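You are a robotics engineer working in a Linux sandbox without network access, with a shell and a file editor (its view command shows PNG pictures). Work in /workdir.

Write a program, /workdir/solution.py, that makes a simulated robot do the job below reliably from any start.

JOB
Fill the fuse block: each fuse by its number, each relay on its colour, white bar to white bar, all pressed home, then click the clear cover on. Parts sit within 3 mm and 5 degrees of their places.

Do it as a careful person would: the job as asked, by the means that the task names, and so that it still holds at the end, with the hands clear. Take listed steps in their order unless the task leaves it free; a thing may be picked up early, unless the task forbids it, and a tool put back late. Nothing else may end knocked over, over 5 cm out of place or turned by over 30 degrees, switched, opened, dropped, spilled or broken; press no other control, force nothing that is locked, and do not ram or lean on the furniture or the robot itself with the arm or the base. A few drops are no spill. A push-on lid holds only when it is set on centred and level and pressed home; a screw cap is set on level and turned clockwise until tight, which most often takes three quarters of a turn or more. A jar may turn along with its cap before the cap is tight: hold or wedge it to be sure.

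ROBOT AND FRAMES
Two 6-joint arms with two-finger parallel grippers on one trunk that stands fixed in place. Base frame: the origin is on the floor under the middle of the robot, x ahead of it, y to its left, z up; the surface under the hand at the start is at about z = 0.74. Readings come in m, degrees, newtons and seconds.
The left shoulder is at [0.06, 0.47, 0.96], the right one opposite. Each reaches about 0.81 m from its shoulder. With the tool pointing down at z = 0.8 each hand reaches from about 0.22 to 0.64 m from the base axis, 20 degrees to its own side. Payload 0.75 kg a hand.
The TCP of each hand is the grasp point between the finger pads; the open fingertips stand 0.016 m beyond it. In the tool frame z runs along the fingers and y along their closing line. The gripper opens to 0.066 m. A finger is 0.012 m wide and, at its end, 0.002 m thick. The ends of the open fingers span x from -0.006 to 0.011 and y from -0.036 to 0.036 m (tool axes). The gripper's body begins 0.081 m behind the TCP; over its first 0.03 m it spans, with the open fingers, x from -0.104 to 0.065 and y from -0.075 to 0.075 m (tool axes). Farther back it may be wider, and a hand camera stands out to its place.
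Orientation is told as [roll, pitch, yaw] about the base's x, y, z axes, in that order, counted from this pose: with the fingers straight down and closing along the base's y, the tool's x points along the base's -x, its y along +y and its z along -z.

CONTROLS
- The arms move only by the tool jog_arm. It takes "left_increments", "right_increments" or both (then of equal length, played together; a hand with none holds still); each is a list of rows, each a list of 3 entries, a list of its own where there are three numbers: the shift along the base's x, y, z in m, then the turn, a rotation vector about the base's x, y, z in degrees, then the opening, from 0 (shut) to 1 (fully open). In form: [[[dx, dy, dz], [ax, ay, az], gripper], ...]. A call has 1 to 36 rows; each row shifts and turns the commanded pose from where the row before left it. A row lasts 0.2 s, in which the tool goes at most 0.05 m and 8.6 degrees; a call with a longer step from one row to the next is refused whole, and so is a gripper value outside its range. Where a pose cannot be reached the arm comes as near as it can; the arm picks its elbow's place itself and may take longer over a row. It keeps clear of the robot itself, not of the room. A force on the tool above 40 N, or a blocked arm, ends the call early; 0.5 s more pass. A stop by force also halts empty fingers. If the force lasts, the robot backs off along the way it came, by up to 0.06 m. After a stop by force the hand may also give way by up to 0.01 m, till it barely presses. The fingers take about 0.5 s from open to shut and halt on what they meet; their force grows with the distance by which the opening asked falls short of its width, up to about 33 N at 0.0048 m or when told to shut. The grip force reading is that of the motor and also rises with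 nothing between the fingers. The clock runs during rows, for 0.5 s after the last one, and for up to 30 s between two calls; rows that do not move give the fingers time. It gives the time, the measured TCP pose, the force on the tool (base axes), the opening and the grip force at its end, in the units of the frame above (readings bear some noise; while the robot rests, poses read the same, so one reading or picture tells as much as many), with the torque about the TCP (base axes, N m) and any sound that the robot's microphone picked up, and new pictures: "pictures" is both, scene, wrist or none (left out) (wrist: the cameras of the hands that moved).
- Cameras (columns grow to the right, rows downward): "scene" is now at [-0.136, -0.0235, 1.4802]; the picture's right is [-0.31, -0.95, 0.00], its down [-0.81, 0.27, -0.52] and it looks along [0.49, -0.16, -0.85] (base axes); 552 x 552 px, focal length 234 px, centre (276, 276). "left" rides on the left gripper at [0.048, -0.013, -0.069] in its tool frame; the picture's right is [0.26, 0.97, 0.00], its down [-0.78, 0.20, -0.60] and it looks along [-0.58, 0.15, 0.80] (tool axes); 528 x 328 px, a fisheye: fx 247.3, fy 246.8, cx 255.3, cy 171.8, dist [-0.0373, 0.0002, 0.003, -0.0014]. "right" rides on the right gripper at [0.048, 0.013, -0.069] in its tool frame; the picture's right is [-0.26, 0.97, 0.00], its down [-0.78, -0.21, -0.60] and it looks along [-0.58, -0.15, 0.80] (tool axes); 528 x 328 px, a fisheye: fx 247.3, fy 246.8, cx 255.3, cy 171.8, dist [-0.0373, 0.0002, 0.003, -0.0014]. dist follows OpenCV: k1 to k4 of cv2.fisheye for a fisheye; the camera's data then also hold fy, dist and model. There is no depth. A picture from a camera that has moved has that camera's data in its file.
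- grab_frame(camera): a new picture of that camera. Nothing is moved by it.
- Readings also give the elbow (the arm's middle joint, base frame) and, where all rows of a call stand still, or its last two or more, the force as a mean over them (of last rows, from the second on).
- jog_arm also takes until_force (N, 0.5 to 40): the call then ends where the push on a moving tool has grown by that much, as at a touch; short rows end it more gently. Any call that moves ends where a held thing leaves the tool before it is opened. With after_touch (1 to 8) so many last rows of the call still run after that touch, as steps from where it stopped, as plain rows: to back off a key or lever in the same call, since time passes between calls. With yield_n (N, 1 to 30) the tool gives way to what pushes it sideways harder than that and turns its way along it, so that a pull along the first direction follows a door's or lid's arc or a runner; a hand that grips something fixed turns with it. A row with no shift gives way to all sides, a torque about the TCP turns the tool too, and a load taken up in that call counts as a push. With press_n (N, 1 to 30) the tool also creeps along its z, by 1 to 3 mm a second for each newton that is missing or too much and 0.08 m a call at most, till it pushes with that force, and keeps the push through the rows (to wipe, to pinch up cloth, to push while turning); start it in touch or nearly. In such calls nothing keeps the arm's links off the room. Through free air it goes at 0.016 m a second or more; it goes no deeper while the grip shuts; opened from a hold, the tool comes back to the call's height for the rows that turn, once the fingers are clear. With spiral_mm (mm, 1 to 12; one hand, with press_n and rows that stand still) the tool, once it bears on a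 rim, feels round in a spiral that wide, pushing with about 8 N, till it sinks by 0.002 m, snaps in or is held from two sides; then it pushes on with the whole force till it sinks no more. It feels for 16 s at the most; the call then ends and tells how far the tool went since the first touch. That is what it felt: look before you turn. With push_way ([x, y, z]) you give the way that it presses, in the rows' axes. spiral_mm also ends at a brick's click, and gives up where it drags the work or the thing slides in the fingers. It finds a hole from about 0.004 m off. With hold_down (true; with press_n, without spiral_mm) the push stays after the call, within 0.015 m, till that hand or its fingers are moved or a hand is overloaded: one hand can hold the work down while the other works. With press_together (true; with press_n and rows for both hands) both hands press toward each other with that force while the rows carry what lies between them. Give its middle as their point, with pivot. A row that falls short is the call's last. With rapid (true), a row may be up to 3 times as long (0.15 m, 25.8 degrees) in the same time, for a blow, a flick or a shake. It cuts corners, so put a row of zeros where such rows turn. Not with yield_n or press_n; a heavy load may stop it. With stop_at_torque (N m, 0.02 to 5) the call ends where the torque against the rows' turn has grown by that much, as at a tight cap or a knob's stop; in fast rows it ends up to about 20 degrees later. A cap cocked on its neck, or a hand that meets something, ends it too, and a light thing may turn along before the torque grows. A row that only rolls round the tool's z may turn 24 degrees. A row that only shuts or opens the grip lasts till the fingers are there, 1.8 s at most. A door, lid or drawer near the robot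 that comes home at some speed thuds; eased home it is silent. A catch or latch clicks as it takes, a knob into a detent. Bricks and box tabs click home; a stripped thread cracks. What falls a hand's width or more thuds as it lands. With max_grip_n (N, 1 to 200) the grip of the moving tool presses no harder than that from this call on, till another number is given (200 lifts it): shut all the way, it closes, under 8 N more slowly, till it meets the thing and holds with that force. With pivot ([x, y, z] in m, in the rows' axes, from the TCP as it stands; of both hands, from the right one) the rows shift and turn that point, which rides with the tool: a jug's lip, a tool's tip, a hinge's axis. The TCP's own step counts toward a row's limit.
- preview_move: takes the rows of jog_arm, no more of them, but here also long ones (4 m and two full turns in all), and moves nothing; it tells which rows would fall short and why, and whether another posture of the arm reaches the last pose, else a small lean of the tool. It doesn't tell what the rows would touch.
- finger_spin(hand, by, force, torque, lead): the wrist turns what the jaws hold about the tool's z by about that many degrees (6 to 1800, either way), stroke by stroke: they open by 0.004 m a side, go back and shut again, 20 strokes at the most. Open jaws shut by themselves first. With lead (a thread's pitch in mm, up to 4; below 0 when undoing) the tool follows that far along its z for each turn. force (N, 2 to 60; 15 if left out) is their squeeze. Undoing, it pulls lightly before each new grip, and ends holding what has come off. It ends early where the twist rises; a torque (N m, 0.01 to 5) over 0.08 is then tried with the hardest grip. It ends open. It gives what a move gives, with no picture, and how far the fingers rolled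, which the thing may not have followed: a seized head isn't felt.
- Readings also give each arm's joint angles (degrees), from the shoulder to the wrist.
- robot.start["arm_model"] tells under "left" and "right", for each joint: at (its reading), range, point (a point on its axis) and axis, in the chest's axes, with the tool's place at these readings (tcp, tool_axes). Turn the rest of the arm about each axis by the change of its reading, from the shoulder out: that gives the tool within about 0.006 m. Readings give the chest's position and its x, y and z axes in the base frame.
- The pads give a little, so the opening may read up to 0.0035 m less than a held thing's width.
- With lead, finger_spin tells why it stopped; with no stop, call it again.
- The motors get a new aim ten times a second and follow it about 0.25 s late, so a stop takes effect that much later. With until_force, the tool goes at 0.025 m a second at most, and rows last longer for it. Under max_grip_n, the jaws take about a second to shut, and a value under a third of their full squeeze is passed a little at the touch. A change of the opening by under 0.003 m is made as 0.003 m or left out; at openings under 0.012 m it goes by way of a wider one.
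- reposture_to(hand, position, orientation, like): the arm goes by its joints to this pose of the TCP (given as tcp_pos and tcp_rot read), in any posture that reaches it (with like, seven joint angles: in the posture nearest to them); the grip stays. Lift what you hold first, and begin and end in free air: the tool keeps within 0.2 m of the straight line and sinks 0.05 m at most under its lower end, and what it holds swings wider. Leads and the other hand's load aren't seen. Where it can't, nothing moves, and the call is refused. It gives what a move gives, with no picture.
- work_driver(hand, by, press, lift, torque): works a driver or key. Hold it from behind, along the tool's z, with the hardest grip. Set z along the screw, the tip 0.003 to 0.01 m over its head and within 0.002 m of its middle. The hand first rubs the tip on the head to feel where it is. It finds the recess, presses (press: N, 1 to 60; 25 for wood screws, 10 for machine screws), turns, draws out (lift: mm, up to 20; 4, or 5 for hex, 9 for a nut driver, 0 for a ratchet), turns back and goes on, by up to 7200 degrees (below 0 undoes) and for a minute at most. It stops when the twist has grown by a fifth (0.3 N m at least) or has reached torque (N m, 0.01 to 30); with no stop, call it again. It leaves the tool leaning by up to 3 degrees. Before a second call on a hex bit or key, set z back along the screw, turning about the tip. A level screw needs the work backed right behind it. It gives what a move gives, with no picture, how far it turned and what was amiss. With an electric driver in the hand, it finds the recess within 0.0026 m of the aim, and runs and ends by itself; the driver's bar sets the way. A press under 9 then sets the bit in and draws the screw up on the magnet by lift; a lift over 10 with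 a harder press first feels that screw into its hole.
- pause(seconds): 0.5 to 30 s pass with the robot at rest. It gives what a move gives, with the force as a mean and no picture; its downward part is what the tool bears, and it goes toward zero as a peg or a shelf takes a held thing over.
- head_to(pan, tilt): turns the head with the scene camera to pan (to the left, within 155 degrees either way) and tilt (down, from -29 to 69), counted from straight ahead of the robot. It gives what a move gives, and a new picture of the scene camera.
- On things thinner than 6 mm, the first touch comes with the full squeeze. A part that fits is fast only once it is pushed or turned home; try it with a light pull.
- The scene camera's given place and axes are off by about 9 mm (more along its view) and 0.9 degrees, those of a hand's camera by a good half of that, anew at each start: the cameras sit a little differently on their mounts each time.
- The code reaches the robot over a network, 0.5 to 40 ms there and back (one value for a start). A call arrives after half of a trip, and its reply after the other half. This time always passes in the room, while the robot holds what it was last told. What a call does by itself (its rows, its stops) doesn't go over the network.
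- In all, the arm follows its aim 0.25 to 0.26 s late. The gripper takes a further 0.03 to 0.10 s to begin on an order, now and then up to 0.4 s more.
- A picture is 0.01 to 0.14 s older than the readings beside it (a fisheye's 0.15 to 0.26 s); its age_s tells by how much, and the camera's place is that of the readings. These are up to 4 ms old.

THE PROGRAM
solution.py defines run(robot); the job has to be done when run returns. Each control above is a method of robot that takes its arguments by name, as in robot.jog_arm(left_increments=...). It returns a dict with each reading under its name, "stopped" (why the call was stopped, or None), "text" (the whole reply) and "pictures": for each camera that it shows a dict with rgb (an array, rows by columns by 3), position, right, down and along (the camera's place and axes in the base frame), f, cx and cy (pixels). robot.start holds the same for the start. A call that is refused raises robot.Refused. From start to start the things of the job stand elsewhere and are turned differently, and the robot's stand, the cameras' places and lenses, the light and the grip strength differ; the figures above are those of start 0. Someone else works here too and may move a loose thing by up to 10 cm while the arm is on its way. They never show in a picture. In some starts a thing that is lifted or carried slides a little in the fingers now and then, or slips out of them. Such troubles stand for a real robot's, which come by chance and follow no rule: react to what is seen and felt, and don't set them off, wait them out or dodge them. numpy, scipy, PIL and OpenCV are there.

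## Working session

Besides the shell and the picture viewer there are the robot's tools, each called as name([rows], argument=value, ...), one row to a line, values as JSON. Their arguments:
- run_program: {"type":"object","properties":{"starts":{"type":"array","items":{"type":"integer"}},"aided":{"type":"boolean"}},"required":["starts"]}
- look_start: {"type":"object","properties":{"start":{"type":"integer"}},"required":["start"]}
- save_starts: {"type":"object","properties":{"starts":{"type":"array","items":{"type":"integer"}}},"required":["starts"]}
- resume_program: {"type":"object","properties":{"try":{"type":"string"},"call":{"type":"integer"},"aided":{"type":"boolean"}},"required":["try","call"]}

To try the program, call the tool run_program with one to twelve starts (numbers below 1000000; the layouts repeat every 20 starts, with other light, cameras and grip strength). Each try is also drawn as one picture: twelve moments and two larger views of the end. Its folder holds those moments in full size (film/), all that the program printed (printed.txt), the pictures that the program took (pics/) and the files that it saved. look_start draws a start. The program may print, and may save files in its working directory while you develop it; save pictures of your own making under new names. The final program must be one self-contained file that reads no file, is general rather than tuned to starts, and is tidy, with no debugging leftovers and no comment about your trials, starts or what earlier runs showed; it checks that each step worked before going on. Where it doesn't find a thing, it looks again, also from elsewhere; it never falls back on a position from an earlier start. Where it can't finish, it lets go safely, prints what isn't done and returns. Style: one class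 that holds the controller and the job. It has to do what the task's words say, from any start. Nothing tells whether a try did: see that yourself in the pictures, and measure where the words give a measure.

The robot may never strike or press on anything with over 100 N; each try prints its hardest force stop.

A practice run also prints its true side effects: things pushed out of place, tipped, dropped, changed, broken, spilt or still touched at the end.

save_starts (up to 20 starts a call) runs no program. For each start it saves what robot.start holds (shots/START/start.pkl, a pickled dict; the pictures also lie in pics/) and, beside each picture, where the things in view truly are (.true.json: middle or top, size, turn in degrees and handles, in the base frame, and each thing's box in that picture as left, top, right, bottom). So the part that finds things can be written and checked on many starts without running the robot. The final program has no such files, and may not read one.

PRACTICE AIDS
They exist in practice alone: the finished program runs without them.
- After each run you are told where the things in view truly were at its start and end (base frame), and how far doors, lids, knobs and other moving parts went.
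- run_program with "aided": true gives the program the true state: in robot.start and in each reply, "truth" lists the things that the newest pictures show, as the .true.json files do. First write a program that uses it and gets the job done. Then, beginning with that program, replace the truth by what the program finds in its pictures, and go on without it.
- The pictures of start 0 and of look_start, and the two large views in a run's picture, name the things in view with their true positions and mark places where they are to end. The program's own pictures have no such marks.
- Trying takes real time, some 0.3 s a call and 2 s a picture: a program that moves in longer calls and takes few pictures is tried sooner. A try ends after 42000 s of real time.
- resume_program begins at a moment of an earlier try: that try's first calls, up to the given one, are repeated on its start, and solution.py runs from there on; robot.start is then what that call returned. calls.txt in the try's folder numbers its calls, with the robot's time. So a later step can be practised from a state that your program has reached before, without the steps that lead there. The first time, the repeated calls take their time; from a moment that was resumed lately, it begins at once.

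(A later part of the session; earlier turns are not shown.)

View /workdir/v/m.png

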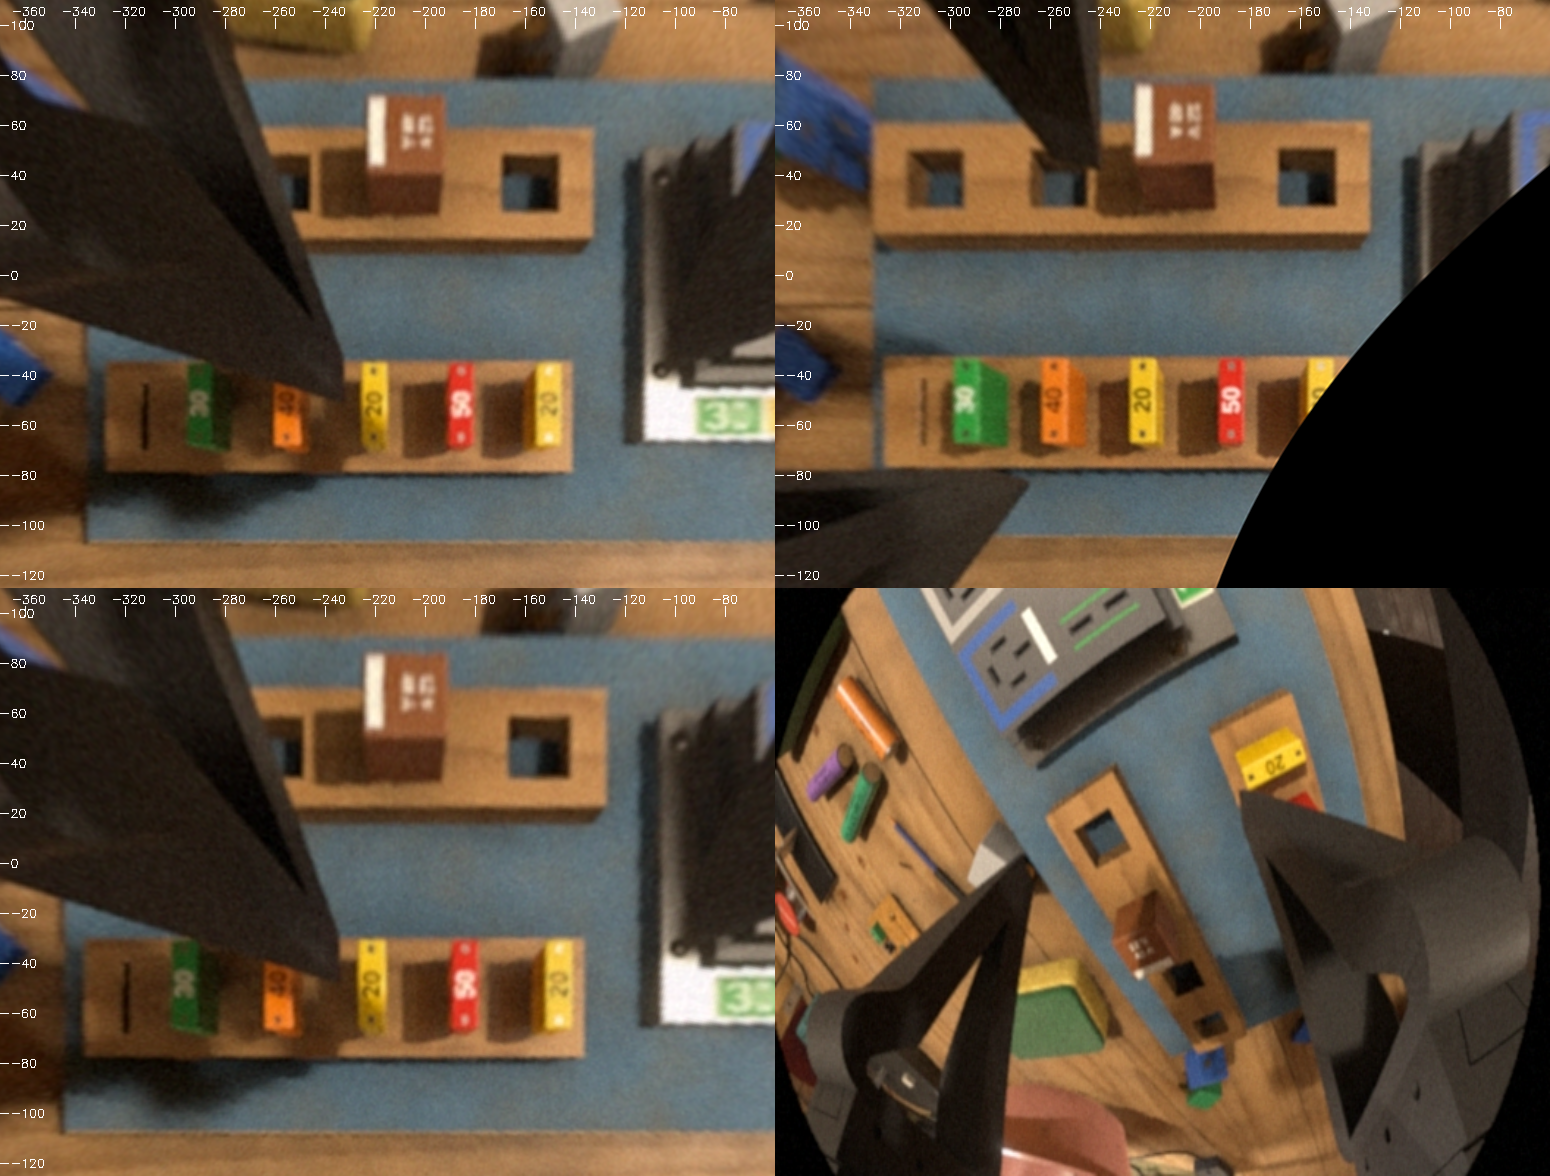

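```bash
cd /workdir; ls; wc -l *.py
```

```text
__pycache__
alltruth.txt
arm.py
blk.py
fitarm.py
fitblk.py
fitfing.py
geo.py
kin.py
mont.py
obs.pkl
obs2.pkl
pics
rackgeo.py
runs
shots
solution.py
start0
tr.py
v
   43 arm.py
   92 blk.py
   44 fitarm.py
   21 fitblk.py
   51 fitfing.py
   41 geo.py
   30 kin.py
   16 mont.py
   24 rackgeo.py
   32 solution.py
   19 tr.py
  413 total
```

```bash
cd /workdir; cat geo.py arm.py blk.py
```

```text
import numpy as np, cv2, json
from scipy.spatial.transform import Rotation as Rot
def T_(R=None,p=None):
    T=np.eye(4)
    if R is not None: T[:3,:3]=R
    if p is not None: T[:3,3]=p
    return T
def inv(T): return T_(T[:3,:3].T,-T[:3,:3].T@T[:3,3])
def ap(T,P): return np.asarray(P)@T[:3,:3].T+T[:3,3]
def rv(v): return cv2.Rodrigues(np.asarray(v,float))[0]
def ex(v): return T_(rv(v[3:]),v[:3])
def lg(T): return np.r_[T[:3,3],Rot.from_matrix(T[:3,:3]).as_rotvec()]
def rz(d): return rv([0,0,np.radians(d)])
class Cam:
    def __init__(s,d,rgb=None):
        s.d=d; s.rgb=rgb if rgb is not None else d['rgb']
        R=np.array([d['right'],d['down'],d['along']],float).T
        u,_,v=np.linalg.svd(R); s.T=T_(u@v,d['position'])
        s.f=np.array([d['f'],d.get('fy',d['f'])]); s.c=np.array([d['cx'],d['cy']])
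        s.k=np.array(d['dist']) if d.get('model')=='fisheye' else None
    def proj(s,P):
        P=np.asarray(P,float)
        if s.k is None: return P[...,:2]/P[...,2:]*s.f+s.c
        r=np.hypot(P[...,0],P[...,1])+1e-12; t=np.arctan2(r,P[...,2]); t2=t*t; k=s.k
        td=t*(1+t2*(k[0]+t2*(k[1]+t2*(k[2]+t2*k[3]))))
        return P[...,:2]*(td/r)[...,None]*s.f+s.c
    def ray(s,uv):
        m=(np.asarray(uv,float)-s.c)/s.f
        if s.k is None:
            P=np.concatenate([m,np.ones(m.shape[:-1]+(1,))],-1); return P/np.linalg.norm(P,axis=-1,keepdims=True)
        td=np.hypot(m[...,0],m[...,1])+1e-12; t=td.copy(); k=s.k
        for _ in range(8):
            t2=t*t; t=td/(1+t2*(k[0]+t2*(k[1]+t2*(k[2]+t2*k[3]))))
        return np.concatenate([m*(np.sin(t)/td)[...,None],np.cos(t)[...,None]],-1)
def load(path):
    return Cam(json.load(open(path+'.json')),cv2.imread(path+'.png')[...,::-1].copy())
def rect(cam,Tco,x0,x1,y0,y1,z,res):
    xs=np.arange(x0,x1,res); ys=np.arange(y1,y0,-res)
    X,Y=np.meshgrid(xs,ys); P=np.stack([X,Y,np.full_like(X,z)],-1)
    uv=cam.proj(ap(Tco,P)).astype(np.float32)
    return cv2.remap(cam.rgb,uv[...,0],uv[...,1],cv2.INTER_CUBIC)
from geo import *
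R0=np.diag([-1.,1,-1])
def rot(rpy): return Rot.from_euler('xyz',rpy,degrees=True).as_matrix()@R0
PT=np.array([[0,0,0],[0,0,0],[.0595,0,.3],[.0595,0,.5],[.0595,0,.6],[.0595,0,.7]])
SG=dict(right=1,left=-1)
LO=np.radians([-175,-104,2,-175,-105,-175]);HI=np.radians([175,70,178,175,126,175])
def fk(q,h):
    sg=SG[h]; AX=np.array([[0,0,sg],[0,1,0],[0,1,0],[0,0,sg],[0,1,0],[0,0,sg]],float)
    T=T_(None,[0.0603,-sg*0.47,0.96])
    for a,p,d in zip(AX,PT,q):
        R=rv(a*d); T=T@T_(R,p-R@p)
    return T@T_(None,[.0595,0,.7998])
def ik(T,h):
    sg=SG[h]; W=T[:3,3]-0.1998*T[:3,2]-[0.0603,-sg*0.47,0.96]; yaw=np.arctan2(W[1],W[0]); D=np.linalg.norm(W); L1=np.hypot(.0595,.3);L2=.3
    if D>L1+L2-0.003: return None
    g=np.arctan2(np.hypot(W[0],W[1]),W[2]); a=g-np.arccos((L1*L1+D*D-L2*L2)/(2*L1*D)); b=g+np.arccos((L2*L2+D*D-L1*L1)/(2*L2*D))
    q2=a-np.arctan2(.0595,.3); M=(rv([0,0,yaw])@rv([0,b,0])).T@T[:3,:3]
    q=np.array([sg*yaw,q2,b-q2,sg*np.arctan2(M[1,2],M[0,2]),np.arccos(M[2,2]),sg*np.arctan2(M[2,1],-M[2,0])])
    return q if np.all(q>LO+.03) and np.all(q<HI-.03) else None
def xn(h):
    s=SG[h]; R=np.array([[-0.2565*s,0.9666,0],[-0.776,-0.206*s,-0.597],[-0.5765,-0.153*s,0.8027]]).T; u,_,v=np.linalg.svd(R); return T_(u@v,[0.0477,0.0128*s,-0.069])
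class C:
    def __init__(s,robot):
        s.r=robot; s.last=robot.start; s.log=[]
        s.cmd={h:s.pose(h) for h in SG}
    def pose(s,h): return T_(rot(s.last[h+'_tcp_rot']),s.last[h+'_tcp_pos'])
    def rows(s,h,T,g=1):
        qa,qb=ik(s.cmd[h],h),ik(T,h)
        if qb is None: return None
        for n in range(1,70):
            Ts=[s.cmd[h]]+[fk(qa+(qb-qa)*k/n,h) for k in range(1,n+1)]
            rows=[[list(b[:3,3]-a[:3,3]),list(np.degrees(Rot.from_matrix(b[:3,:3]@a[:3,:3].T).as_rotvec())),g] for a,b in zip(Ts,Ts[1:])]
            if max(np.linalg.norm(r[0]) for r in rows)<.04 and max(np.linalg.norm(r[1]) for r in rows)<8.4: return rows
    def go(s,h,T,g=1,pic=False,tag=None):
        rows=s.rows(h,T,g)
        if rows is None: return None
        rows+=[[[0,0,0],[0,0,0],g]]*(2 if pic else 0)
        while rows:
            kw={h+'_increments':rows[:36]}; rows=rows[36:]
            if pic and not rows: kw['pictures']='wrist'
            s.last=s.r.jog_arm(**kw)
            if s.last['stopped']: print('STOP',s.last['stopped'])
        s.cmd[h]=T; s.log.append((h,T,tag,s.last)); return s.last
from geo import *
import pickle
COL=dict(grey0=(105,103,100),green=(60,150,70),yellow=(225,190,50),red=(205,65,60),blue=(65,105,195),orange=(235,135,65),white=(235,235,220),lgrey=(190,185,178),brown=(165,100,62),slot=(25,23,22))
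PAR=dict(fy=-19.,sdx=6.,sw=2.,sl=30.,sly=8.,slL=10.,slW=3.,ry=22.,fo=19.5,fi=14.5,bw=12.,by=-17.,bh=5.,p1=8.4,p2=8.5,p2y=0.,p3=-8.,pL=8.5,pW=3.,rp=45.,ftop=19.5,fbot=-14.5,fiy=14.5)
def rects(p):
    R=[]
    for i,c in enumerate(['green','yellow','red','blue','yellow','orange']):
        x=-75+30*i
        for s in(-1,1):
            R.append((x+s*p['sdx'],p['fy'],p['sw'],p['sl'],c,'lrtb'))
            R.append((x,p['fy']+s*p['sly'],p['slW'],p['slL'],'slot','lrtb'))
    for i,c in enumerate(['blue','lgrey','green','brown']):
        x=p['rp']*(i-1.5); y=p['ry']
        for s in(-1,1):
            R.append((x+s*(p['fo']+p['fi'])/2,y+(p['fbot']+p['fiy'])/2,p['fo']-p['fi'],p['fiy']-p['fbot'],c,'lrb'))
            R.append((x+s*p['p2'],y+p['p2y'],p['pW'],p['pL'],'slot','lrtb'))
        R.append((x,y+(p['ftop']+p['fiy'])/2,2*p['fi'],p['ftop']-p['fiy'],c,'b'))
        R.append((x,y+p['by'],2*p['bw'],p['bh'],'white','lrtb'))
        R.append((x,y+p['p1'],p['pL'],p['pW'],'slot','lrtb'))
        R.append((x,y+p['p3'],p['pW'],p['pL'],'slot','lrtb'))
    return R
R_INIT=rects(PAR)
def edges(p):
    P=[];N=[];Cc=[];K=[]
    for (x,y,w,h,c,sides),r0 in zip(rects(p),R_INIT):
        dc=np.log(np.array(COL[c])+15.)-np.log(np.array(COL['grey0'])+15.)
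        for sd in sides:
            n={'l':(-1,0),'r':(1,0),'t':(0,1),'b':(0,-1)}[sd]
            L0=r0[3] if n[0] else r0[2]; L=h if n[0] else w
            m=max(1,int(L0/3.5))
            for t in (np.arange(m)+.5)/m-.5:
                P.append((x+n[0]*w/2+abs(n[1])*t*L,y+n[1]*h/2+abs(n[0])*t*L,0)); N.append((*n,0)); Cc.append(dc); K.append(c)
    return np.array(P)/1000,np.array(N,float),np.array(Cc),np.array(K)
def logim(rgb): return np.log(rgb.astype(np.float32)+15)
def search(cam,L,T,P,N,Cc,rad):
    Q=ap(T,P); uv=cam.proj(Q); tan=np.cross(N,[0,0,1.])
    t=cam.proj(ap(T,P+tan*1e-4))-uv; t/=np.linalg.norm(t,axis=1,keepdims=True)
    n=np.c_[-t[:,1],t[:,0]]; n*=np.sign(((cam.proj(ap(T,P+N*1e-4))-uv)*n).sum(1))[:,None]
    s=np.arange(-rad-1,rad+1.01,.5); prof=0
    for o in(-1,0,1):
        m=(uv[:,None]+n[:,None]*s[None,:,None]+t[:,None]*o).astype(np.float32)
        prof=prof+cv2.remap(L,m[...,0],m[...,1],cv2.INTER_LINEAR)/3
    g=prof[:,:-2]-prof[:,2:]; s=s[1:-1]
    u=Cc/np.linalg.norm(Cc,axis=1,keepdims=True)
    a=(g*u[:,None]).sum(2); b=np.linalg.norm(g-a[...,None]*u[:,None],axis=2); sc=a-0.7*b
    i=np.clip(sc.argmax(1),1,len(s)-2); r=np.arange(len(P))
    y0,y1,y2=a[r,i-1],a[r,i],a[r,i+1]; den=y0-2*y1+y2
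    d=s[i]+0.5*np.clip(0.5*(y0-y2)/np.minimum(den,-1e-6),-1,1)
    H,W=L.shape[:2]
    ok=(sc[r,i]>0.12*np.linalg.norm(Cc,axis=1))&(uv[:,0]>3)&(uv[:,0]<W-4)&(uv[:,1]>3)&(uv[:,1]<H-4)&(Q[:,2]>0)
    return uv+n*d[:,None],n,ok
def refine(cam,T,E,rads=(6,4,3,2,2),mask=None):
    L=logim(cam.rgb); P,N,Cc,K=E
    for rad in rads:
        m,n,ok=search(cam,L,T,P,N,Cc,rad)
        if mask is not None: ok&=mask[np.clip(m[:,1].astype(int),0,327),np.clip(m[:,0].astype(int),0,527)]==0
        for it in range(3):
            f=lambda v:((cam.proj(ap(T@ex(v),P[ok]))-m[ok])*n[ok]).sum(1)
            r=f(np.zeros(6)); J=np.array([(f(e*1e-6)-r)/1e-6 for e in np.eye(6)]).T
            w=1/(1+(r/(rad/4))**2)
            T=T@ex(-np.linalg.solve(J.T@(J*w[:,None])+1e-3*np.eye(6),J.T@(w*r)))
    return T,(m,n,ok&True,r)
def template(res=0.001):
    im=np.zeros((84*4,180*4,3),np.uint8); im[:]=COL['grey0']
    for x,y,w,h,c,_ in R_INIT: cv2.rectangle(im,(int((x-w/2+90)*4),int((42-y-h/2)*4)),(int((x+w/2+90)*4)-1,int((42-y+h/2)*4)-1),COL[c],-1)
    return cv2.resize(im,(180,84),interpolation=cv2.INTER_AREA)
def feat(rgb):
    L=cv2.GaussianBlur(logim(rgb),(0,0),1.2); L=L-cv2.GaussianBlur(L,(0,0),5); m=L.mean(2,keepdims=True)
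    return np.clip((L-m)*2+m*0.5,-.5,.5)
TF=feat(template())
def acquire(cam,T0):
    best=None
    for dz in(-0.008,0,0.008):
      for a in(-4,-2,0,2,4):
        T=T0@T_(rz(a),[0,0,dz])
        F=feat(rect(cam,T,-0.12,0.12,-0.072,0.072,0,0.001)); r=cv2.matchTemplate(F,TF,cv2.TM_CCORR)
        _,v,_,l=cv2.minMaxLoc(r)
        if best is None or v>best[0]: best=(v,T@T_(None,[(l[0]-30.5)/1000,(30.5-l[1])/1000,0]))
    return best[1]
if __name__=='__main__':
    from multiprocessing import Pool
    E=edges(PAR); obs=[]
    for run in ['005_start1','005_start5','005_start10']:
        st,log=pickle.load(open(f'runs/{run}/log.pkl','rb'))
        b=[t for t in st['truth'] if t['name']=='fuse block'][0]; B=T_(rz(b['yaw']),np.array(b['centre'])+[0,0,0.017])@T_(None,[0,0.007,0])
        for k,(h,p,rpy,r) in enumerate(log[:53]):
            if h!='right': continue
            cam=Cam(r['pictures']['right']); T=acquire(cam,inv(cam.T)@B); T,(m,n,ok,res)=refine(cam,T,E)
            good=(np.abs(res)<0.7).sum(); d=lg(inv(B)@cam.T@T)
            if run=='005_start1': print(k,np.round(rpy),good,ok.sum(),'%.2f'%np.median(np.abs(res)),np.round(d[:3]*1000,1),np.round(np.degrees(d[3:]),1))
            obs.append((run,k,cam,T,good,r,B))
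    pickle.dump(obs,open('obs.pkl','wb'))
```

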